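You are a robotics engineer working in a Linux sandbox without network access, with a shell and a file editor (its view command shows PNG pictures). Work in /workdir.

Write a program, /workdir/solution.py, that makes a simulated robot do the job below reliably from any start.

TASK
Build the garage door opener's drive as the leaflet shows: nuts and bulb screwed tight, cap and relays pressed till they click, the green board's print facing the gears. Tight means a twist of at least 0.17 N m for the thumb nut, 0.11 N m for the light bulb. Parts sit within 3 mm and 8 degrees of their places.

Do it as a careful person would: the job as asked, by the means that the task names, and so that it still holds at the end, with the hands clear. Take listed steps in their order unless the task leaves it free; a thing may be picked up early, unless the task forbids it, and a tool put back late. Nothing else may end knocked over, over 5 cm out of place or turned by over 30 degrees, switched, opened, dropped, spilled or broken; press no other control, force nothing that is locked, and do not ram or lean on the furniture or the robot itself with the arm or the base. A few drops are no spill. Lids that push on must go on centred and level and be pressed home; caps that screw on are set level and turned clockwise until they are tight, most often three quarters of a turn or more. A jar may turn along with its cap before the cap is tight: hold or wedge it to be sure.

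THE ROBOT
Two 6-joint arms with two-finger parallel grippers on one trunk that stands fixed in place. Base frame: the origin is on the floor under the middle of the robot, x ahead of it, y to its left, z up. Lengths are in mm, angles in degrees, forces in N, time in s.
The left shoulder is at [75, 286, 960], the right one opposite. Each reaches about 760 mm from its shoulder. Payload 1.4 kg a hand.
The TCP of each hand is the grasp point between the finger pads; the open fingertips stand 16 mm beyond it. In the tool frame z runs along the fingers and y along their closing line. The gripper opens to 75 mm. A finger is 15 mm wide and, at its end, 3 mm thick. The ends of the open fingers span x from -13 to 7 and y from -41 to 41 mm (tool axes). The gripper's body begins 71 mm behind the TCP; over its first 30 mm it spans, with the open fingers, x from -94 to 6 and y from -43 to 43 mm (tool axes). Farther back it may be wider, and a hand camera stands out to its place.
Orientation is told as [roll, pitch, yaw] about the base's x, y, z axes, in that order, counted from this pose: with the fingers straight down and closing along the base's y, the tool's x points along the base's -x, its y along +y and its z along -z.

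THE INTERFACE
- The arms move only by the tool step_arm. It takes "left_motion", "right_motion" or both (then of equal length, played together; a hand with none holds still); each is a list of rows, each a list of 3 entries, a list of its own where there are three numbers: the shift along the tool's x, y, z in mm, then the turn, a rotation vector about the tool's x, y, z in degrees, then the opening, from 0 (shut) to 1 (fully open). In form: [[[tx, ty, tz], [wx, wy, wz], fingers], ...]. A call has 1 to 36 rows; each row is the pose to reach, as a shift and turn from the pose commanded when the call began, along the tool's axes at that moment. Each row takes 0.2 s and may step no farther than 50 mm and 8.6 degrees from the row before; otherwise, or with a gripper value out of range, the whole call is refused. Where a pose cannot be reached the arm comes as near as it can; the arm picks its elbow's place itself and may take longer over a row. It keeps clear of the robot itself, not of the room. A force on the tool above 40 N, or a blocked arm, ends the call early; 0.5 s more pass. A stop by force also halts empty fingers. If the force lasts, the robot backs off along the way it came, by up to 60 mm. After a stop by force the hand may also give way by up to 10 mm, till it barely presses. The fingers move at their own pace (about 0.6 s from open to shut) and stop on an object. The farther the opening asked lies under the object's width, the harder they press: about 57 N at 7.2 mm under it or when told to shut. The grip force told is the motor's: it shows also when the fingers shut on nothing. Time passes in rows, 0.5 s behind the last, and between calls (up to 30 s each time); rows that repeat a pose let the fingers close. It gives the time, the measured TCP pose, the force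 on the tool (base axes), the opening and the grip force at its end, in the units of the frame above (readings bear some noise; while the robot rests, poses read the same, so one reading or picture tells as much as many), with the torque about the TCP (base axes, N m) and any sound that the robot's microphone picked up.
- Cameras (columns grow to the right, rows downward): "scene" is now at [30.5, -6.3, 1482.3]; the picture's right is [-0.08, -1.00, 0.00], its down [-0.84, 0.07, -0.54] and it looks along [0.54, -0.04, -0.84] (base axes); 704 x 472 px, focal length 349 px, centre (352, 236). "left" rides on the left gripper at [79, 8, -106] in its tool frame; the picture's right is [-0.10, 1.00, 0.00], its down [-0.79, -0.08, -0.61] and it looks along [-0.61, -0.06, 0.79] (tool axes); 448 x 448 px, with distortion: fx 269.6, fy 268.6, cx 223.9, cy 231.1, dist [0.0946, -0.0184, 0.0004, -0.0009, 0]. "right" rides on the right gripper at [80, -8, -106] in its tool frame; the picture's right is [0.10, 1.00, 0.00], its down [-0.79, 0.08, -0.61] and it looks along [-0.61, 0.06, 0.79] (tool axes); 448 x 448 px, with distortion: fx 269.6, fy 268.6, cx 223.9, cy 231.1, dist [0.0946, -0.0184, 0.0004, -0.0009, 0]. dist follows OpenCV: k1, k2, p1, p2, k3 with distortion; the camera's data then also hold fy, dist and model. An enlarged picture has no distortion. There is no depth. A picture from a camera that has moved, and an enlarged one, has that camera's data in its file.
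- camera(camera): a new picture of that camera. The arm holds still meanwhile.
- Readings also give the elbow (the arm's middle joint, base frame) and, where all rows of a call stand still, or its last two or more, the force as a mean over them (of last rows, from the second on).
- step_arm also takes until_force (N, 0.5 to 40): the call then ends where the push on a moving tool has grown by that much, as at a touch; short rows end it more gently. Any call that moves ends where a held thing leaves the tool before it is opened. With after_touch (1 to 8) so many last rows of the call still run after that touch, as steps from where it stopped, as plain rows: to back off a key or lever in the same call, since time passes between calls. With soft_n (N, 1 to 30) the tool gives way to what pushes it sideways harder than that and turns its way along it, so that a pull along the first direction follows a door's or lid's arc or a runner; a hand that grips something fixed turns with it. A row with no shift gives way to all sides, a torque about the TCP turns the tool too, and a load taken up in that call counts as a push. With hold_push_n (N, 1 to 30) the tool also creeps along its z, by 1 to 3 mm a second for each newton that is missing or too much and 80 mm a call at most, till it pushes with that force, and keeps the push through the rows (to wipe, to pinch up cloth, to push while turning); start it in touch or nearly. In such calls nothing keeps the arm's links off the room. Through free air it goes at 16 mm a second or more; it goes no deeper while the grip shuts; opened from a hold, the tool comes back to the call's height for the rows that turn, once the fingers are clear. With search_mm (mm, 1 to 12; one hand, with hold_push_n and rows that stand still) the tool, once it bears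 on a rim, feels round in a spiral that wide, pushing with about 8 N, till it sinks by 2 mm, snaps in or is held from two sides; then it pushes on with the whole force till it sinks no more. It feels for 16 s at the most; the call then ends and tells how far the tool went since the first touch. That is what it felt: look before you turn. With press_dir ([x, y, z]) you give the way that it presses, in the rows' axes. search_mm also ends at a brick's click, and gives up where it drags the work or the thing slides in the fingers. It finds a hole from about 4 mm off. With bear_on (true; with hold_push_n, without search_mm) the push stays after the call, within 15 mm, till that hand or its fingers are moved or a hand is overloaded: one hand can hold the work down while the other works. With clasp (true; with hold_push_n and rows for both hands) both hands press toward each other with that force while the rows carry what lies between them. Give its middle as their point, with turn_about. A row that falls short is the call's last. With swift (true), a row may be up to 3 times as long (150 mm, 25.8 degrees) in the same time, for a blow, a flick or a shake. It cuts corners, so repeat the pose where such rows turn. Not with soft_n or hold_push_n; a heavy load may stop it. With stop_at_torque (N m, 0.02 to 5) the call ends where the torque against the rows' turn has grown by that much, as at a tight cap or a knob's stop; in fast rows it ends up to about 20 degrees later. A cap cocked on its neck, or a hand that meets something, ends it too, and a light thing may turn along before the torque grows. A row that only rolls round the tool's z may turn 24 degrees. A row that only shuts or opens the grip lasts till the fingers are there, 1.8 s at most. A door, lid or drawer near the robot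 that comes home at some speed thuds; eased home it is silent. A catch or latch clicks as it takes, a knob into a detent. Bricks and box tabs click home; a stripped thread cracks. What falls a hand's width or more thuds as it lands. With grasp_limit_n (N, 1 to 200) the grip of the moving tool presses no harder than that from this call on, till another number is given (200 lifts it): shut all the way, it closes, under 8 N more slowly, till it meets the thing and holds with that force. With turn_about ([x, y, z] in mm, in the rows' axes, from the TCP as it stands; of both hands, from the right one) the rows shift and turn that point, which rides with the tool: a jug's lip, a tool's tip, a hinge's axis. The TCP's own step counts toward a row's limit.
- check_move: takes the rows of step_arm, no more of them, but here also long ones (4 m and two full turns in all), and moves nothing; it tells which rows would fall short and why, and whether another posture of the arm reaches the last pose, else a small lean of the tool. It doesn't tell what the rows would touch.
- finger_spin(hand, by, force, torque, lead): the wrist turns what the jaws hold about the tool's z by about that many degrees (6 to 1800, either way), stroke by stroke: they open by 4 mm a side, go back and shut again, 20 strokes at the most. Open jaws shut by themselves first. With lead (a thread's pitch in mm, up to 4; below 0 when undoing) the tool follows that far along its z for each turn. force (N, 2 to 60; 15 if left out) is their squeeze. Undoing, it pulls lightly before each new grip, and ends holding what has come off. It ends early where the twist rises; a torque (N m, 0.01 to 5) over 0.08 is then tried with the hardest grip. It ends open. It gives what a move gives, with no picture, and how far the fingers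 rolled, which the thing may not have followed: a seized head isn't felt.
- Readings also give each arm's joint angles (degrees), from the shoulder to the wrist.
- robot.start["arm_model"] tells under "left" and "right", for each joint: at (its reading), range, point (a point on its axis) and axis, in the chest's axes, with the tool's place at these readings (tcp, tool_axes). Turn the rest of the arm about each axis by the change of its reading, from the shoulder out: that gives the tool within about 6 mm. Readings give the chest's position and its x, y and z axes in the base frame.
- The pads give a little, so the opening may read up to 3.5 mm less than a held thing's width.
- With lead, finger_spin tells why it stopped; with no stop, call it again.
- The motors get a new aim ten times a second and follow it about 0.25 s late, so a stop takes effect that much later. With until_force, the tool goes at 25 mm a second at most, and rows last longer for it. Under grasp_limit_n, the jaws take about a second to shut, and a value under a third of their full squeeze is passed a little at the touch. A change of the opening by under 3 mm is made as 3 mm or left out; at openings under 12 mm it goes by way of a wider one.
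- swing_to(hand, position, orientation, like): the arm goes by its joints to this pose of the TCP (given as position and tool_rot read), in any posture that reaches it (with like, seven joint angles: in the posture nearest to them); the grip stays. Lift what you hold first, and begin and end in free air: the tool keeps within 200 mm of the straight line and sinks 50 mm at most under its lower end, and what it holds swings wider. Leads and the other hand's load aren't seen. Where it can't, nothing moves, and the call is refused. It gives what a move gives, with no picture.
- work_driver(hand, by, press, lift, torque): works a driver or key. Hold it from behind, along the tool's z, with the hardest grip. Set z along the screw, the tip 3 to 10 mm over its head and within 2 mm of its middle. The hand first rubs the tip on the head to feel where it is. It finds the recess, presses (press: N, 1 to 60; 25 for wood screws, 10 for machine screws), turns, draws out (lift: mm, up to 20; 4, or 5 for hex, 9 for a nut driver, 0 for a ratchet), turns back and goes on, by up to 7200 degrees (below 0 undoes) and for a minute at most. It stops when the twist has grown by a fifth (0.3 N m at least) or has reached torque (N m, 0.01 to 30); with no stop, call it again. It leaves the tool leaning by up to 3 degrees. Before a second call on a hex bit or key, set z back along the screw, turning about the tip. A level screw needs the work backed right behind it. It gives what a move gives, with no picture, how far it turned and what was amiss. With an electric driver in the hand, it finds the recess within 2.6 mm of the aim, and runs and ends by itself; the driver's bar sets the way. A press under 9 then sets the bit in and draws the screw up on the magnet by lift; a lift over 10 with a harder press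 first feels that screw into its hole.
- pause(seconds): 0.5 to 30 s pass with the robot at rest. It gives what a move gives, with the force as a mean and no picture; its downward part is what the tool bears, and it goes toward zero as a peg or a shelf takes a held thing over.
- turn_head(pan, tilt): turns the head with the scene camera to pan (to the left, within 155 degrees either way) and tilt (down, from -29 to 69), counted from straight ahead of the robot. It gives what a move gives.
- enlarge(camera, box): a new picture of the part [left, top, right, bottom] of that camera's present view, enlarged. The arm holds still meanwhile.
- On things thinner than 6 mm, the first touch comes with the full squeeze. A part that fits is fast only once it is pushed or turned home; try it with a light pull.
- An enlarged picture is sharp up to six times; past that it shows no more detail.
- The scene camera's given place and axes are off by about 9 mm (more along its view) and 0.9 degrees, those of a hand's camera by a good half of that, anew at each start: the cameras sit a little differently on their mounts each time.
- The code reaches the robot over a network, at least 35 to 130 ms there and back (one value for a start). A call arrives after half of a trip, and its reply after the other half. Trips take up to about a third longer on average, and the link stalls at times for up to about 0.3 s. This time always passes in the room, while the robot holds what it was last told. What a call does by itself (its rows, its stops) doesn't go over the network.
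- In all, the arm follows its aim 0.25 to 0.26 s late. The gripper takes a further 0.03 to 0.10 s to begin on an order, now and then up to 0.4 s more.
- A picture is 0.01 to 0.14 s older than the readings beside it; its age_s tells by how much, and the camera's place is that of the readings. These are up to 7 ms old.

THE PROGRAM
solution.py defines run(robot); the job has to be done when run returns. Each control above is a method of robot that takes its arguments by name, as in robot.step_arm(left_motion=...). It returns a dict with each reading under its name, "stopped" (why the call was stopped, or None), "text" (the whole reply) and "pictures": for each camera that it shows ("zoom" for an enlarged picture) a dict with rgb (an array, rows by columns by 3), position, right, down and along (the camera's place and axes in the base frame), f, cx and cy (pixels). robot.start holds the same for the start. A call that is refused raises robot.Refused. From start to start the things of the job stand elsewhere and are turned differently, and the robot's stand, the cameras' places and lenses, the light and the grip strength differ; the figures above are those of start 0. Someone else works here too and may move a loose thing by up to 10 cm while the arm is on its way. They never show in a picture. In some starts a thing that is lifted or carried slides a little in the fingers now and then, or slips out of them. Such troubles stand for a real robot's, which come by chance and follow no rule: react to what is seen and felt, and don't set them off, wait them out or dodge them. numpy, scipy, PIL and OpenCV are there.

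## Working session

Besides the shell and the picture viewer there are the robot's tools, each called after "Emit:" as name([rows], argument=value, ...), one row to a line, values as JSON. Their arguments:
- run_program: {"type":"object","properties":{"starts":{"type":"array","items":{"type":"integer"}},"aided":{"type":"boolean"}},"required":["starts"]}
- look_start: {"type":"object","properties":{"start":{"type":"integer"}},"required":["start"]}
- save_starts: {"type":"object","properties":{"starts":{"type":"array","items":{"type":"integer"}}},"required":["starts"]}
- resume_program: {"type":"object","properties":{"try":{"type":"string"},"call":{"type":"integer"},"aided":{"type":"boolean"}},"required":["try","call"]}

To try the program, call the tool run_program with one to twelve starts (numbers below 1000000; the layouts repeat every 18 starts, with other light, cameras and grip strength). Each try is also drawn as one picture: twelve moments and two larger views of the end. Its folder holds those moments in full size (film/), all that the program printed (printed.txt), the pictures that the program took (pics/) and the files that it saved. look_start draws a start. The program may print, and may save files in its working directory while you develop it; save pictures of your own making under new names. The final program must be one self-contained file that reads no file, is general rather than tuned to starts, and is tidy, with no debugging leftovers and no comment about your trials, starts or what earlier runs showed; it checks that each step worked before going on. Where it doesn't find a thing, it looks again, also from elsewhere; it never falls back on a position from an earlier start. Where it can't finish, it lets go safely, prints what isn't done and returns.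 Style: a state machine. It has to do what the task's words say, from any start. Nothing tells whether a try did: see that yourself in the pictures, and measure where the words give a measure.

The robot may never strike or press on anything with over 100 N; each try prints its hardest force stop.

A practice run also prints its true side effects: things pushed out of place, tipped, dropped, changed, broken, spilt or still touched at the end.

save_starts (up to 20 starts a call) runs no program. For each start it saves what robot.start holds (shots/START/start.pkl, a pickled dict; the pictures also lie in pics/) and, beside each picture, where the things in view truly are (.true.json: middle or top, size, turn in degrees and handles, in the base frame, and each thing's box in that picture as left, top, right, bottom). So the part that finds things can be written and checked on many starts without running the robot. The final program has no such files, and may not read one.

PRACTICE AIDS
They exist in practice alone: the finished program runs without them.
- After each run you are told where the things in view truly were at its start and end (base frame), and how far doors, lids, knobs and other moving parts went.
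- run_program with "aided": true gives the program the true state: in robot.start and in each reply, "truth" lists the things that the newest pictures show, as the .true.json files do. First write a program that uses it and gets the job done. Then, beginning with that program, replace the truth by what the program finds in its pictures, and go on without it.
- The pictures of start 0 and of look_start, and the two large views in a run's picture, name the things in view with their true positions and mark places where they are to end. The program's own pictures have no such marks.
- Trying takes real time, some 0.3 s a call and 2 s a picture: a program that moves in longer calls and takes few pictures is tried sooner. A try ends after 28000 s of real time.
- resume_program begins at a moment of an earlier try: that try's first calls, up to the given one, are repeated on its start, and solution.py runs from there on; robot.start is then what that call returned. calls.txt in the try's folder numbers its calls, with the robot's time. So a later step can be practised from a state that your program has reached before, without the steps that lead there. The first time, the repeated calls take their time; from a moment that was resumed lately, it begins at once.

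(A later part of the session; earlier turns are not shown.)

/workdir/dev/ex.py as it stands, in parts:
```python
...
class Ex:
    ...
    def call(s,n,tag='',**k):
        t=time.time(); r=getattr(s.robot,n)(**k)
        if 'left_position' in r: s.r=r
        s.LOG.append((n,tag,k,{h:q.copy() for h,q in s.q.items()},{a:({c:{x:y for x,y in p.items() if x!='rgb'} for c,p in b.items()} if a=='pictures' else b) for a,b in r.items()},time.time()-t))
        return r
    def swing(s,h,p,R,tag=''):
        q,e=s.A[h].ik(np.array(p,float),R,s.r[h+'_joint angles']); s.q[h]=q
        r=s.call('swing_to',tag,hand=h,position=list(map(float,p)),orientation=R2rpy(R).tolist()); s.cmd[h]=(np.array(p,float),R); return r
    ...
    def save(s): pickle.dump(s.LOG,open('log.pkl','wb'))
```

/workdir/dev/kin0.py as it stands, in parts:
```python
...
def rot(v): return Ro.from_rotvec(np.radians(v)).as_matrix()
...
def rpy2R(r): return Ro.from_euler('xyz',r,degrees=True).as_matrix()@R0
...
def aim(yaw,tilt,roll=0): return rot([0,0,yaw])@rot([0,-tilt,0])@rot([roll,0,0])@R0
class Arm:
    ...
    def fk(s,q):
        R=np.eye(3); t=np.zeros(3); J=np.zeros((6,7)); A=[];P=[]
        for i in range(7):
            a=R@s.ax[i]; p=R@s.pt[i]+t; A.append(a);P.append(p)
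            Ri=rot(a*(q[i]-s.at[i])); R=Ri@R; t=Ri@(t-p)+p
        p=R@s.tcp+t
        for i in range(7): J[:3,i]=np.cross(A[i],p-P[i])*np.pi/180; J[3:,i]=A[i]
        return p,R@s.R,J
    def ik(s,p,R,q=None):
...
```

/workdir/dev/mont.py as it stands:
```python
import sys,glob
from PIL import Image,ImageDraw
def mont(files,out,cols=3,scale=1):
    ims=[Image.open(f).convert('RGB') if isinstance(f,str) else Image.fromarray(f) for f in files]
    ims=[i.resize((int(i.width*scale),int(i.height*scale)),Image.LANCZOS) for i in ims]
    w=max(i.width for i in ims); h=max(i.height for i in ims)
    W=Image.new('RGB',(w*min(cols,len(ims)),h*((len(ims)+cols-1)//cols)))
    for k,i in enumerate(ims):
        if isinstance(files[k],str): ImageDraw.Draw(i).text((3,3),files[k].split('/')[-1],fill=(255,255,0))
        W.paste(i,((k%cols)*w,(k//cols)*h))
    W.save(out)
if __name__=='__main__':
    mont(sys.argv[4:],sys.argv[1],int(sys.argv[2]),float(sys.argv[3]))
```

```bash
cd /workdir; cat > /tmp/t.py <<'EOF'
import sys,pickle; sys.path.insert(0,'/workdir/dev')
from kin0 import *
np.set_printoptions(precision=2,suppress=True,linewidth=200,sign=' ',floatmode='fixed')
for s in (0,1,2,3):
    st=pickle.load(open(f'/workdir/shots/{s}/start.pkl','rb'))
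    L=pickle.load(open(f'runs/005_start{s}/log.pkl','rb'))
    A=Arm(st,'left'); h='left'; X=[];Y=[]; prev=None
    for n,tag,k,q,r,t in L:
        qm=np.array(r[h+'_joint angles']); qc=q[h]
        qm2,e=A.ik(np.array(r[h+'_position']),rpy2R(r[h+'_tool_rot']),qm)
        p,R,J=A.fk(qm)
        tau=J[:3].T@np.array(r[h+'_contact_force'])*180/np.pi/1000+J[3:].T@np.array(r[h+'_torque'])
        X.append(np.delete(qm-qc,2));Y.append(np.delete(tau,2))
        if (s==0 and len(X)>13) or (s==1 and tag!='ramp'): print(tag,np.delete(qm-qc,2),np.delete(tau,2),np.array(r[h+'_position'])-A.fk(qc)[0],r['clock'])
    X=np.array(X);Y=np.array(Y)
    for j in range(6):
        c=np.polyfit(X[:,j],Y[:,j],1); print(s,j,c*[57.3,1],np.std(Y[:,j]-np.polyval(c,X[:,j])).round(3), 'ramp+',X[42:49,j].mean().round(2),'ramp-',X[26:33,j].mean().round(2))
EOF
python3 /tmp/t.py
```

```text
ramp [-0.25 -0.47 -0.04  0.04 -0.34 -0.28] [-0.42 -0.48  0.02  0.28  0.13 -0.03] [ 1.30  0.86  3.30] 11.9
ramp [-0.10 -0.32  0.01  0.19 -0.19 -0.13] [-0.12 -0.05  0.28  0.28  0.04 -0.04] [-0.15  0.86  1.51] 12.7
ramp [-0.05 -0.17  0.16  0.34  0.06  0.02] [ 0.12  0.19  0.05 -0.05 -0.06  0.01] [-1.60  0.95 -0.19] 13.5
ramp [ 0.00 -0.02  0.11  0.49 -0.09  0.17] [-0.12  0.24  0.48  0.31  0.05 -0.00] [-2.33  0.93 -1.11] 14.4
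ramp [ 0.05  0.13  0.26  0.34  0.16  0.32] [ 0.11 -0.30 -0.32 -0.10 -0.04  0.04] [-2.56  0.79 -2.64] 15.2
ramp [ 0.10  0.28  0.21  0.49  0.21 -0.03] [ 0.24  0.16  0.18  0.07 -0.07  0.03] [-3.39  1.05 -3.79] 16.0
ramp [-0.05  0.43  0.36  0.44 -0.04  0.12] [ 0.02  0.15  0.16  0.10  0.00  0.06] [-3.81  1.89 -5.45] 16.8
ramp [ 0.10  0.58  0.51  0.29  0.21  0.37] [-0.12  0.38  0.50  0.26  0.01 -0.02] [-4.32  1.31 -7.03] 17.7
ramp [ 0.05  0.63  0.56  0.14 -0.04  0.02] [-0.21  0.98  0.96  0.35  0.07  0.02] [-3.92  1.03 -7.83] 18.5
ramp [ 0.20  0.88  0.11  0.29  0.11  0.17] [-0.27  0.56  0.07 -0.26  0.10  0.03] [-2.62 -0.07 -6.74] 19.4
ramp [ 0.35  0.83  0.16  0.34  0.26  0.32] [ 0.17  0.61  0.49  0.12 -0.09  0.09] [-3.31 -0.28 -7.16] 20.2
ramp [ 0.10  0.58  0.11  0.29  0.01  0.37] [ 0.18  0.09 -0.24 -0.22 -0.05  0.03] [-2.30  0.30 -5.20] 21.0
ramp [ 0.15  0.73  0.16  0.04  0.26 -0.08] [-0.20  0.16 -0.26 -0.31  0.09  0.02] [-1.77  0.06 -6.25] 21.8
ramp [ 0.00  0.88  0.31  0.19 -0.09 -0.03] [ 0.05  0.47  0.03 -0.20  0.02 -0.01] [-2.74  0.81 -7.92] 22.7
ramp [ 0.15  0.83  0.36  0.24  0.16  0.12] [-0.33  0.92  1.17  0.58  0.11 -0.00] [-3.70  0.65 -8.40] 23.5
ramp [ 0.10  0.88  0.41  0.29  0.01  0.27] [ 0.05  0.69  0.54  0.14 -0.01  0.01] [-3.75  0.88 -9.00] 24.4
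ramp [ 0.05  0.73  0.16  0.14  0.26  0.32] [ 0.02 -0.07 -0.48 -0.38 -0.00  0.03] [-1.60  0.59 -6.11] 25.2
ramp [ 0.10  0.68  0.11  0.19  0.21  0.07] [ 0.53  0.01 -0.90 -0.79 -0.18  0.06] [-1.73  0.19 -5.84] 26.2
ramp [ 0.25  0.83  0.16  0.34  0.36  0.22] [ 0.28  1.03  1.55  0.84 -0.11  0.05] [-2.56  0.08 -7.28] 27.0
ramp [ 0.20  0.68  0.31 -0.01  0.21  0.37] [ 0.09  0.42 -0.03 -0.25 -0.06  0.06] [-1.68 -0.04 -6.54] 27.8
ramp [ 0.15  0.53  0.16 -0.16  0.26  0.22] [ 0.04  0.19  0.15  0.03 -0.00  0.02] [-0.46 -0.02 -4.48] 28.6
ramp [ 0.00  0.38  0.01 -0.01  0.11  0.07] [ 0.01  0.62  0.77  0.35 -0.01  0.02] [ 0.17 -0.01 -2.94] 29.5
ramp [-0.05  0.23 -0.14 -0.16 -0.04 -0.08] [ 0.12 -0.33 -0.70 -0.45 -0.05 -0.02] [ 1.30 -0.51 -1.01] 30.3
ramp [-0.30  0.08  0.01 -0.21 -0.29 -0.23] [-0.08  0.19 -0.09 -0.18  0.09 -0.02] [ 1.45  0.68 -0.40] 31.1
ramp [-0.25 -0.07 -0.14  0.04 -0.14 -0.38] [-0.48 -0.13 -0.18 -0.09  0.15 -0.06] [ 1.50  1.35  1.10] 32.0
ramp [-0.30 -0.22  0.31 -0.31 -0.29 -0.53] [-0.02 -0.20 -0.78 -0.62  0.00 -0.04] [ 1.26  1.41  0.68] 32.8
ramp [-0.05 -0.37  0.16 -0.06 -0.04 -0.08] [-0.22 -0.52 -0.97 -0.59  0.10  0.02] [ 0.33  0.26  2.05] 33.6
ramp [-0.10 -0.52  0.01 -0.11 -0.09 -0.23] [ 0.11 -0.47 -1.24 -0.86 -0.08  0.00] [ 1.10  0.10  4.20] 34.4
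ramp [-0.15 -0.67  0.16 -0.16 -0.24 -0.28] [-0.14 -0.41 -0.23  0.00  0.04 -0.04] [ 0.99 -0.08  4.04] 35.3
ramp [-0.30 -0.62  0.01 -0.31 -0.29 -0.03] [-0.12  0.19  0.39  0.27  0.03 -0.01] [ 2.18  0.23  4.86] 36.1
ramp [-0.05 -0.67 -0.04 -0.36 -0.04 -0.18] [ 0.21 -0.05  0.05  0.03 -0.11 -0.04] [ 2.38 -0.87  5.37] 37.0
ramp [-0.20 -0.72  0.01 -0.11 -0.29 -0.43] [ 0.04 -0.19  0.22  0.30 -0.03  0.00] [ 1.58  0.41  4.77] 37.8
ramp [-0.15 -0.87 -0.14 -0.26 -0.24  0.02] [-0.43 -0.40 -0.46 -0.21  0.18 -0.01] [ 2.69 -0.41  7.05] 38.6
ramp [-0.10 -0.62  0.01 -0.11 -0.09 -0.03] [ 0.11 -0.45 -0.30 -0.01 -0.05 -0.01] [ 1.31 -0.05  4.51] 39.5
ramp [-0.35 -0.77  0.16 -0.26 -0.24 -0.18] [ 0.19 -0.76 -1.10 -0.56 -0.04  0.01] [ 1.84  0.79  4.36] 40.3
ramp [-0.40 -0.72  0.11 -0.41 -0.39 -0.33] [-0.08 -0.29 -0.24 -0.06  0.05 -0.05] [ 2.57  0.93  4.89] 41.1
dither [-0.13 -0.18  0.18 -0.05  0.00 -0.12] [-0.15 -0.05 -0.15 -0.13  0.04  0.00] [-0.28  1.12  0.34] 43.5
dither [ 0.08 -0.37  0.67  0.04  0.10 -0.15] [ 0.01  0.42 -0.00 -0.20 -0.02 -0.01] [-2.90  1.61 -1.17] 45.9
dither [-0.04 -0.15 -0.04 -0.08 -0.31 -0.21] [-0.11 -0.36 -0.60 -0.33  0.04 -0.02] [ 0.37 -0.42  1.02] 48.4
dither [-0.05 -0.15  0.19  0.09 -0.09 -0.04] [ 0.10  0.34  0.66  0.40 -0.04  0.00] [-0.71  0.84  0.05] 50.8
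dither [-0.02 -0.22  0.46 -0.36  0.05 -0.20] [-0.14  0.22  0.13 -0.01  0.04 -0.04] [-0.21  0.72 -0.55] 53.2
dither [-0.02 -0.12 -0.18 -0.11 -0.07 -0.06] [ 0.11 -0.46 -1.34 -0.93 -0.02  0.02] [ 1.42 -1.06  1.77] 55.7
dither2 [-0.13 -0.05 -0.69  0.25 -0.16 -0.10] [-0.27 -0.66 -1.50 -1.00  0.12 -0.03] [ 2.58 -0.90  3.57] 58.1
dither2 [ 0.08  0.44 -0.38 -0.15 -0.07 -0.11] [-0.01 -0.85 -1.44 -0.82  0.02 -0.01] [ 2.20 -1.83 -0.86] 60.6
dither2 [-0.05 -0.07 -0.09 -0.12 -0.12 -0.24] [ 0.38 -0.09 -0.45 -0.34 -0.17  0.02] [ 1.28 -0.21  0.66] 63.0
dither2 [-0.30  0.23  0.04 -0.21 -0.11 -0.48] [ 0.24 -0.22 -1.44 -1.16 -0.11  0.04] [ 1.78  1.43 -1.27] 65.5
dither2 [-0.12 -0.17  0.12 -0.16 -0.12 -0.18] [-0.34 -0.57 -1.09 -0.64  0.10 -0.08] [ 0.37  0.52  0.56] 68.1
dither2 [-0.10 -0.09 -0.03 -0.37 -0.30 -0.25] [ 0.40 -0.18 -0.62 -0.43 -0.16  0.03] [ 1.60 -0.74  0.91] 70.5
big6 [-0.12 -0.27 -0.68  0.10 -0.24  0.57] [-0.38 -0.18  0.29  0.35  0.12  0.04] [ 2.44 -1.60  4.48] 72.3
big12 [-0.37 -0.36  0.48  0.06 -0.00 -0.69] [-0.48  0.02  0.45  0.42  0.23 -0.08] [ 0.12  3.84  0.24] 75.4
big5 [ 0.20  0.72 -0.51  0.54  0.43  0.29] [ 0.26  0.15  0.06 -0.03 -0.07  0.07] [ 0.02 -0.17 -3.07] 77.0
big12 [-0.22  0.62  0.30  0.29 -0.08  0.29] [-0.21  1.03  1.71  0.98 -0.01  0.15] [-1.24  2.03 -6.71] 80.1
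big4 [ 0.14 -0.74  0.47 -0.36  0.40 -0.21] [ 0.11  0.74  1.69  1.10  0.08 -0.02] [-0.66  0.45  2.18] 81.6
big12 [ 0.10 -0.68 -0.34  0.63 -0.45  0.10] [-0.11 -0.61 -0.36  0.05  0.07 -0.01] [-1.12 -2.05  5.52] 84.9
big4 [ 0.11  0.75 -0.48 -0.29  0.38 -0.45] [ 0.40  0.18 -0.36 -0.47 -0.15  0.02] [ 3.64 -0.93 -2.27] 86.3
big12 [-0.26 -0.81 -0.14  0.30 -0.08 -0.28] [-0.26 -0.19  0.50  0.59  0.10  0.02] [ 1.18  0.89  6.07] 89.4
big4 [-0.26  0.57  0.05  0.71 -0.49  0.23] [ 0.17 -0.17 -1.12 -0.85 -0.07  0.03] [-2.45  1.70 -5.42] 90.8
big12 [ 0.01  0.49  0.02 -0.00  0.18 -0.21] [-0.02 -0.32 -1.06 -0.76  0.03  0.05] [ 0.86  0.58 -4.16] 94.0
big4 [-0.27 -0.61  0.25  0.36 -0.30  0.32] [ 0.18  0.06  1.11  0.99 -0.10  0.04] [-1.61  1.82  2.37] 95.6
big12 [-0.33 -0.90 -0.07 -0.33 -0.74 -0.39] [ 0.15 -0.53 -0.73 -0.36  0.00 -0.04] [ 2.21 -1.05  6.26] 98.7
big4 [-0.08 -0.83  0.78 -0.03  0.13 -0.72] [-0.03  0.91  2.07  1.36 -0.05 -0.07] [-2.12  2.69  1.73] 100.1
big12 [-0.27 -0.10  0.14  0.17  0.16 -0.15] [-0.09 -0.18 -0.39 -0.24  0.08 -0.03] [ 1.14  2.77 -0.57] 103.2
p [-0.27 -0.10  0.14  0.17  0.16 -0.15] [-0.09 -0.42 -0.53 -0.25  0.07 -0.04] [ 1.04  2.77 -0.67] 106.8
0 0 [22.37 -0.01] 0.215 ramp+ -0.22 ramp- 0.13
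0 1 [24.00 -0.00] 0.392 ramp+ -0.71 ramp- 0.79
0 2 [68.99 -0.16] 0.675 ramp+ 0.02 ramp- 0.26
0 3 [23.28 -0.07] 0.482 ramp+ -0.26 ramp- 0.2
0 4 [-4.18  0.01] 0.088 ramp+ -0.22 ramp- 0.16
0 5 [ 5.63  0.01] 0.034 ramp+ -0.16 ramp- 0.2
 [-0.27 -0.29 -0.52  0.30  0.13  0.31] [ 0.13 -0.43 -1.21 -0.83 -0.06  0.01] [ 1.91  1.39  4.40] 1.0
dither [-0.11 -0.05  0.35 -0.24 -0.08 -0.29] [ 0.03 -0.24 -0.37 -0.20  0.00 -0.00] [-0.18  1.02 -1.45] 40.0
dither [ 0.21 -0.44 -0.26  0.15  0.02  0.18] [ 0.18 -0.39 -0.85 -0.53 -0.07  0.04] [-0.10 -1.59  3.83] 42.4
dither [ 0.18 -0.22  0.03  0.32  0.21  0.12] [-0.02 -0.19 -0.51 -0.36  0.03 -0.03] [-1.33  0.48  0.52] 44.8
dither [-0.03 -0.02 -0.14 -0.01 -0.07 -0.00] [ 0.17 -0.52 -0.68 -0.32 -0.01 -0.01] [ 0.99 -0.46  1.26] 47.1
dither [ 0.11 -0.29  0.62 -0.26  0.07  0.13] [-0.18 -0.01  0.43  0.41  0.05 -0.06] [-1.90  0.22 -1.05] 49.5
dither [-0.10 -0.19  0.09 -0.21  0.04 -0.02] [ 0.13  0.01 -0.18 -0.16 -0.08  0.01] [ 0.62  0.24  0.98] 51.9
dither2 [ 0.10 -0.22  0.28 -0.14 -0.14 -0.06] [ 0.04  0.25  0.17  0.03 -0.01  0.00] [-0.72 -0.20  0.27] 54.2
dither2 [ 0.01 -0.03  0.18 -0.24 -0.16 -0.08] [ 0.25 -0.23 -0.70 -0.51 -0.10  0.01] [-0.21 -0.23 -0.45] 56.6
dither2 [-0.42  0.06  0.38 -0.41 -0.31 -0.40] [-0.19 -0.26 -0.51 -0.31  0.06 -0.02] [ 0.88  2.49 -2.34] 59.0
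dither2 [ 0.03 -0.04  0.11 -0.21 -0.10 -0.14] [ 0.06  0.06 -0.36 -0.31 -0.02  0.04] [ 0.18  0.03 -0.37] 61.4
dither2 [ 0.01 -0.44  0.39 -0.45  0.10  0.06] [ 0.01  0.14  0.35  0.21 -0.02 -0.05] [ 0.07 -0.07  0.86] 63.8
dither2 [-0.07 -0.06  0.03 -0.16 -0.09 -0.22] [-0.10  0.23  0.67  0.45  0.01  0.01] [ 0.60  0.16  0.51] 66.1
big6 [-0.09 -0.24 -0.11 -0.49 -0.33  0.20] [ 0.21 -0.15 -0.49 -0.36 -0.15  0.07] [ 1.99 -1.58  1.92] 67.9
big12 [-0.04 -0.53  0.95  0.07  0.41 -0.36] [ 0.14  0.71  1.65  1.12 -0.05 -0.12] [-2.42  4.25 -1.05] 70.9
big5 [ 0.33  0.55 -0.25  0.04  0.44  0.32] [ 0.16 -0.17 -0.91 -0.72 -0.06  0.06] [ 0.04 -1.16 -2.55] 72.4
big12 [-0.09  0.76  0.26  0.30 -0.16  0.22] [-0.18  1.03  1.06  0.39 -0.05  0.09] [-1.52  1.02 -7.47] 75.4
big4 [ 0.17 -0.51  0.44 -0.16  0.31 -0.18] [ 0.64  0.63  1.95  1.45 -0.16  0.12] [-0.88  0.64  1.47] 76.8
big12 [ 0.02 -0.55 -0.57  0.74 -0.53  0.33] [-0.07 -0.37 -0.13  0.10  0.01  0.05] [-0.59 -2.34  5.94] 79.7
big4 [ 0.24  0.98 -0.91 -0.08  0.50 -0.22] [ 0.40  0.08 -0.82 -0.82 -0.09 -0.10] [ 4.39 -1.62 -1.05] 81.1
big12 [-0.13 -0.78  0.13 -0.10  0.13 -0.25] [-0.33  0.59  1.34  0.81  0.14 -0.09] [ 1.39  1.20  4.48] 84.2
big4 [-0.04  0.60  0.42  0.52 -0.17  0.46] [ 0.17  0.19 -0.54 -0.57 -0.15  0.04] [-3.65  2.31 -7.48] 85.5
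big12 [ 0.13  0.72 -0.01  0.01  0.50 -0.28] [-0.47 -0.11 -1.23 -1.06  0.25 -0.04] [ 0.92  0.46 -5.06] 88.7
big4 [-0.25 -0.28 -0.18  0.57 -0.58  0.15] [ 0.06 -0.40 -1.00 -0.69 -0.02  0.05] [-1.04  1.70  2.17] 90.0
big12 [-0.20 -0.37 -0.30 -0.02 -0.53 -0.16] [-0.00 -0.09  0.33  0.34 -0.02  0.02] [ 1.59 -1.34  3.98] 93.0
big4 [ 0.24 -0.60  0.54 -0.12  0.14  0.01] [-0.35  0.45  1.53  1.16  0.16 -0.10] [-2.01 -0.40  1.43] 94.4
big12 [-0.14  0.13  0.21 -0.13  0.37 -0.12] [-0.12 -0.30 -1.28 -0.93  0.05 -0.02] [ 1.18  2.27 -1.78] 97.3
p [-0.14  0.13  0.21 -0.03  0.37 -0.12] [-0.45 -0.29 -1.01 -0.72  0.19 -0.02] [ 0.98  2.17 -1.78] 100.9
1 0 [ 27.90   0.01] 0.226 ramp+ -0.19 ramp- 0.21
1 1 [ 17.83   0.03] 0.385 ramp+ -0.73 ramp- 0.72
1 2 [59.84 -0.09] 0.751 ramp+ 0.06 ramp- 0.24
1 3 [16.29 -0.02] 0.556 ramp+ -0.14 ramp- 0.18
1 4 [-2.26 -0.00] 0.096 ramp+ -0.35 ramp- 0.32
1 5 [ 4.87 -0.01] 0.041 ramp+ -0.24 ramp- 0.3
2 0 [ 33.52   0.01] 0.258 ramp+ -0.27 ramp- 0.33
2 1 [ 21.80   0.07] 0.387 ramp+ -0.74 ramp- 0.72
2 2 [43.36 -0.07] 0.753 ramp+ -0.14 ramp- 0.17
2 3 [-5.10  0.00] 0.531 ramp+ -0.29 ramp- 0.12
2 4 [-2.93  0.01] 0.108 ramp+ -0.27 ramp- 0.36
2 5 [ 5.07 -0.00] 0.044 ramp+ -0.4 ramp- 0.36
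3 0 [ 35.63   0.04] 0.236 ramp+ -0.16 ramp- 0.27
3 1 [ 14.55   0.01] 0.418 ramp+ -0.61 ramp- 0.8
3 2 [63.16 -0.04] 0.731 ramp+ -0.07 ramp- 0.14
3 3 [26.26 -0.01] 0.52 ramp+ -0.09 ramp- 0.17
3 4 [-6.74 -0.02] 0.101 ramp+ -0.25 ramp- 0.31
3 5 [ 6.72  0.01] 0.039 ramp+ -0.2 ramp- 0.3
```

```bash
cd /workdir
cat > solution.py <<'EOF'
import sys
sys.path.insert(0,'/workdir/dev')
from ex import *
def run(robot):
    E=Ex(robot)
    E.swing('left',(200,480,1000),aim(0,0)); E.swing('right',(200,-480,1000),aim(0,0))
    E.call('turn_head',pan=0,tilt=57)
    r=E.call('camera',camera='scene'); T=r['truth']; pic=r['pictures']['scene']
    def px(P):
        d=np.array(P)-pic['position']; z=d@pic['along']; return np.array([d@pic['right']/z*pic['f']+pic['cx'],d@pic['down']/z*pic['f']+pic['cy']])
    ch=[t for t in T if 'chassis' in t['name']][0]; C=np.array(ch['centre']); Rc=rot([0,0,ch['yaw']])
    u,v=px(C); E.call('enlarge','chassis',camera='scene',box=[int(u-59),int(v-39),int(u+59),int(v+40)])
    for y in (-330,280):
        u,v=px([510,C[1]+y,760]); E.call('enlarge','tray',camera='scene',box=[int(u-105),int(v-70),int(u+105),int(v+70)])
    def look(h,P,dyaw,tilt,zt,zoom,tag):
        P=np.array(P,float); sy=300 if h=='left' else -300
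        yaw=np.degrees(np.arctan2(P[1]-sy,P[0]-60))+dyaw
        for tl in (tilt,tilt+6,tilt+12,tilt+18):
            R=aim(yaw,tl); al=R@np.array([-.56,-.06 if h=='left' else .06,.82]); cam=R@np.array([79,8 if h=='left' else -8,-106])
            d=(zt+cam[2]-P[2])/-al[2]; p=P-al*d-cam
            if E.A[h].ik(p,R)[1]<.1: break
        try: E.swing(h,p,R,tag)
        except robot.Refused as e: print('refused',tag,e); return
        for z in zoom:
            w=224/z; c=224 if z==1 else 212
            E.call('enlarge',tag,camera=h,box=[int(224-w),int(c-w),int(224+w),int(c+w)])
    for h in ('left','right'):
        sg=1 if h=='left' else -1
        for loc,dy,tl in (((-40,0),0,0),((-40,0),50*sg,0),((-40,0),-50*sg,10),((60,-50),0,0),((60,-50),60*sg,0),((-40,60),0,10),((-40,60),-60*sg,10)):
            look(h,C+Rc@np.array([loc[0],loc[1],-18]),dy,tl,880,(1,2.5),'chassis')
        seen=set()
        for t in T:
            if t is ch or (t['centre'][1]-C[1])*sg<0: continue
            key=(t['name'],round(t['tilt']/30))
            if key in seen: continue
            seen.add(key)
            look(h,t['centre'],0,0,895,(min(5,250/max(t['size'])),),t['name'])
        E.swing(h,(200,480*sg,1000),aim(0,0))
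    E.save()
EOF
```

```text
(no output)
```

Emit:
run_program(starts=[0,2,4,9], aided=true)

```text
start 0: the program ran to its end; ended at 48 s after 71 calls; force stops 0; side effects: none; picture: runs/006_start0/film.png
truly, at the start (base frame, mm): opener chassis middle [517.0, -11.0, 788.0], turned -117.0 degrees; flanged bushing middle [370.0, 202.0, 760.0], turned 38.0 degrees; flanged bushing middle [385.0, 343.0, 760.0], turned 45.0 degrees; drive shaft middle [564.0, 337.0, 804.0], turned -90.0 degrees; drive gear middle [444.0, 180.0, 766.0], turned 90.0 degrees; limit gear middle [363.0, 400.0, 751.0], turned 9.0 degrees; long spacer middle [564.0, 265.0, 787.0], turned -90.0 degrees; bearing plate middle [480.0, 305.0, 763.0], turned -90.0 degrees; chain sprocket middle [351.0, -424.0, 755.0], turned -4.0 degrees; start capacitor middle [592.0, -226.0, 786.0], turned -142.0 degrees; logic board middle [557.0, -317.0, 780.0], turned -95.0 degrees; thumb nut middle [391.0, -328.0, 759.0], turned 97.0 degrees; thumb nut middle [482.0, -254.0, 759.0], turned 25.0 degrees; shaft cap middle [578.0, -418.0, 759.0], turned 18.0 degrees; motor relay middle [364.0, -281.0, 762.0], turned -168.0 degrees; motor relay middle [439.0, -384.0, 762.0], turned 69.0 degrees
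truly, at the end (base frame, mm): opener chassis middle [517.0, -11.0, 788.0], turned -117.0 degrees; flanged bushing middle [370.0, 202.0, 760.0], turned 38.0 degrees; flanged bushing middle [385.0, 343.0, 760.0], turned 45.0 degrees; drive shaft middle [564.0, 337.0, 804.0], turned -90.0 degrees; drive gear middle [444.0, 180.0, 766.0], turned 90.0 degrees; limit gear middle [363.0, 400.0, 751.0], turned 9.0 degrees; long spacer middle [564.0, 265.0, 787.0], turned -90.0 degrees; long spacer middle [564.0, 193.0, 787.0], turned -90.0 degrees; bearing plate middle [480.0, 305.0, 763.0], turned -90.0 degrees; chain sprocket middle [351.0, -424.0, 755.0], turned -4.0 degrees; start capacitor middle [592.0, -226.0, 786.0], turned -142.0 degrees; logic board middle [557.0, -317.0, 780.0], turned -95.0 degrees; thumb nut middle [391.0, -328.0, 759.0], turned 97.0 degrees; thumb nut middle [482.0, -254.0, 759.0], turned 25.0 degrees; shaft cap middle [578.0, -418.0, 759.0], turned 18.0 degrees; motor relay middle [364.0, -281.0, 762.0], turned -168.0 degrees
refused chassis it found no way there; nothing moved
refused chassis it found no way there; nothing moved

start 2: the program ran to its end; ended at 41 s after 73 calls; force stops 0; side effects: none; picture: runs/006_start2/film.png
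truly, at the start (base frame, mm): opener chassis middle [536.0, -65.0, 788.0], turned -92.0 degrees; flanged bushing middle [386.0, 163.0, 748.0], turned 28.0 degrees; flanged bushing middle [501.0, 249.0, 760.0], turned 134.0 degrees; drive shaft middle [634.0, 285.0, 804.0], turned -92.0 degrees; drive gear middle [545.0, 150.0, 766.0], turned -92.0 degrees; limit gear middle [493.0, 350.0, 751.0], turned 42.0 degrees; long spacer middle [631.0, 213.0, 787.0], turned -92.0 degrees; long spacer middle [629.0, 141.0, 787.0], turned -92.0 degrees; bearing plate middle [549.0, 256.0, 763.0], turned -92.0 degrees; chain sprocket middle [479.0, -440.0, 760.0], turned 99.0 degrees; start capacitor middle [673.0, -313.0, 775.0], turned -120.0 degrees; logic board middle [610.0, -355.0, 780.0], turned -90.0 degrees; thumb nut middle [458.0, -232.0, 752.0], turned 2.0 degrees; thumb nut middle [416.0, -309.0, 759.0], turned -26.0 degrees; shaft cap middle [547.0, -202.0, 747.0], turned 180.0 degrees; motor relay middle [543.0, -449.0, 762.0], turned -91.0 degrees
truly, at the end (base frame, mm): opener chassis middle [536.0, -65.0, 788.0], turned -92.0 degrees; flanged bushing middle [386.0, 163.0, 748.0], turned 28.0 degrees; flanged bushing middle [501.0, 249.0, 760.0], turned 134.0 degrees; drive shaft middle [634.0, 285.0, 804.0], turned -92.0 degrees; drive gear middle [545.0, 150.0, 766.0], turned -92.0 degrees; limit gear middle [493.0, 350.0, 751.0], turned 42.0 degrees; long spacer middle [631.0, 213.0, 787.0], turned -92.0 degrees; long spacer middle [629.0, 141.0, 787.0], turned -92.0 degrees; bearing plate middle [549.0, 256.0, 763.0], turned -92.0 degrees; chain sprocket middle [479.0, -440.0, 760.0], turned 99.0 degrees; start capacitor middle [673.0, -313.0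, 775.0], turned -120.0 degrees; logic board middle [610.0, -355.0, 780.0], turned -90.0 degrees; thumb nut middle [458.0, -232.0, 752.0], turned 2.0 degrees; thumb nut middle [416.0, -309.0, 759.0], turned -26.0 degrees; shaft cap middle [547.0, -202.0, 747.0], turned 180.0 degrees; motor relay middle [543.0, -449.0, 762.0], turned -91.0 degrees
refused chassis it found no way there; nothing moved
refused chassis it found no way there; nothing moved
refused chassis it found no way there; nothing moved

start 4: the program ran to its end; ended at 45 s after 75 calls; force stops 0; side effects: none; picture: runs/006_start4/film.png
truly, at the start (base frame, mm): opener chassis middle [494.0, 92.0, 788.0], turned -99.0 degrees; flanged bushing middle [395.0, 302.0, 760.0], turned 167.0 degrees; flanged bushing middle [391.0, 490.0, 751.0], turned 131.0 degrees; drive shaft middle [586.0, 429.0, 804.0], turned -93.0 degrees; drive gear middle [524.0, 293.0, 766.0], turned 0.0 degrees; limit gear middle [427.0, 389.0, 763.0], turned -59.0 degrees; long spacer middle [583.0, 357.0, 787.0], turned -93.0 degrees; long spacer middle [579.0, 285.0, 787.0], turned -93.0 degrees; bearing plate middle [501.0, 401.0, 763.0], turned -93.0 degrees; chain sprocket middle [394.0, -327.0, 755.0], turned 112.0 degrees; start capacitor middle [625.0, -189.0, 775.0], turned -121.0 degrees; logic board middle [560.0, -205.0, 780.0], turned -90.0 degrees; thumb nut middle [349.0, -211.0, 750.0], turned 121.0 degrees; thumb nut middle [422.0, -262.0, 759.0], turned 126.0 degrees; shaft cap middle [530.0, -265.0, 759.0], turned -142.0 degrees; motor relay middle [459.0, -97.0, 762.0], turned 88.0 degrees
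truly, at the end (base frame, mm): opener chassis middle [494.0, 92.0, 788.0], turned -99.0 degrees; flanged bushing middle [395.0, 302.0, 760.0], turned 167.0 degrees; flanged bushing middle [391.0, 490.0, 751.0], turned 131.0 degrees; drive shaft middle [586.0, 429.0, 804.0], turned -93.0 degrees; drive gear middle [524.0, 293.0, 766.0], turned 0.0 degrees; limit gear middle [427.0, 389.0, 763.0], turned -59.0 degrees; long spacer middle [583.0, 357.0, 787.0], turned -93.0 degrees; long spacer middle [579.0, 285.0, 787.0], turned -93.0 degrees; bearing plate middle [501.0, 401.0, 763.0], turned -93.0 degrees; chain sprocket middle [394.0, -327.0, 755.0], turned 112.0 degrees; start capacitor middle [625.0, -189.0, 775.0], turned -121.0 degrees; logic board middle [560.0, -205.0, 780.0], turned -90.0 degrees; thumb nut middle [349.0, -211.0, 750.0], turned 121.0 degrees; thumb nut middle [422.0, -262.0, 759.0], turned 126.0 degrees; shaft cap middle [530.0, -265.0, 759.0], turned -142.0 degrees; motor relay middle [459.0, -97.0, 762.0], turned 88.0 degrees
refused chassis it found no way there; nothing moved
refused chassis it found no way there; nothing moved

start 9: the program ran to its end; ended at 42 s after 73 calls; force stops 0; side effects: none; picture: runs/006_start9/film.png
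truly, at the start (base frame, mm): opener chassis middle [465.0, 167.0, 788.0], turned -4.0 degrees; flanged bushing middle [385.0, 331.0, 760.0], turned -97.0 degrees; flanged bushing middle [414.0, 420.0, 760.0], turned 30.0 degrees; drive shaft middle [570.0, 486.0, 804.0], turned -89.0 degrees; drive gear middle [514.0, 321.0, 766.0], turned 73.0 degrees; limit gear middle [602.0, 554.0, 751.0], turned -8.0 degrees; long spacer middle [571.0, 414.0, 787.0], turned -89.0 degrees; long spacer middle [573.0, 342.0, 787.0], turned -89.0 degrees; bearing plate middle [486.0, 452.0, 763.0], turned -89.0 degrees; chain sprocket middle [465.0, -274.0, 760.0], turned 47.0 degrees; start capacitor middle [598.0, -95.0, 786.0], turned -133.0 degrees; logic board middle [569.0, -167.0, 780.0], turned -86.0 degrees; thumb nut middle [428.0, -184.0, 759.0], turned -63.0 degrees; thumb nut middle [354.0, -107.0, 750.0], turned -150.0 degrees; shaft cap middle [523.0, -104.0, 759.0], turned -3.0 degrees; motor relay middle [411.0, -103.0, 762.0], turned 9.0 degrees
truly, at the end (base frame, mm): opener chassis middle [465.0, 167.0, 788.0], turned -4.0 degrees; flanged bushing middle [385.0, 331.0, 760.0], turned -97.0 degrees; flanged bushing middle [414.0, 420.0, 760.0], turned 30.0 degrees; drive shaft middle [570.0, 486.0, 804.0], turned -89.0 degrees; drive gear middle [514.0, 321.0, 766.0], turned 73.0 degrees; limit gear middle [602.0, 554.0, 751.0], turned -8.0 degrees; long spacer middle [571.0, 414.0, 787.0], turned -89.0 degrees; long spacer middle [573.0, 342.0, 787.0], turned -89.0 degrees; bearing plate middle [486.0, 452.0, 763.0], turned -89.0 degrees; chain sprocket middle [465.0, -274.0, 760.0], turned 47.0 degrees; start capacitor middle [598.0, -95.0, 786.0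], turned -133.0 degrees; logic board middle [569.0, -167.0, 780.0], turned -86.0 degrees; thumb nut middle [428.0, -184.0, 759.0], turned -63.0 degrees; thumb nut middle [354.0, -107.0, 750.0], turned -150.0 degrees; shaft cap middle [523.0, -104.0, 759.0], turned -3.0 degrees; motor relay middle [411.0, -103.0, 762.0], turned 9.0 degrees
refused chassis it found no way there; nothing moved
refused chassis it found no way there; nothing moved
```

```bash
cd /workdir; cat > /tmp/t.py <<'EOF'
import sys,pickle,glob; sys.path.insert(0,'/workdir/dev')
from mont import mont
import numpy as np
from PIL import Image,ImageDraw
ims=[]
for s in (0,2,4,9):
    L=pickle.load(open(f'runs/006_start{s}/log.pkl','rb'))
    Z=[l for l in L if l[0]=='enlarge']; F=sorted(glob.glob(f'runs/006_start{s}/pics/*zoom.png')); assert len(Z)==len(F)
    for l,f in zip(Z,F):
        if l[1] not in('chassis','tray') and s in(0,2):
            im=Image.open(f).convert('RGB'); ImageDraw.Draw(im).text((3,3),f'{s} {f[-12:-9]} {l[1]}',fill=(255,255,0)); ims.append(np.array(im))
print(len(ims))
mont(ims[:15],'/tmp/a.png',5,.9); mont(ims[15:],'/tmp/b.png',5,.9)
EOF
python3 /tmp/t.py
```

```text
26
```

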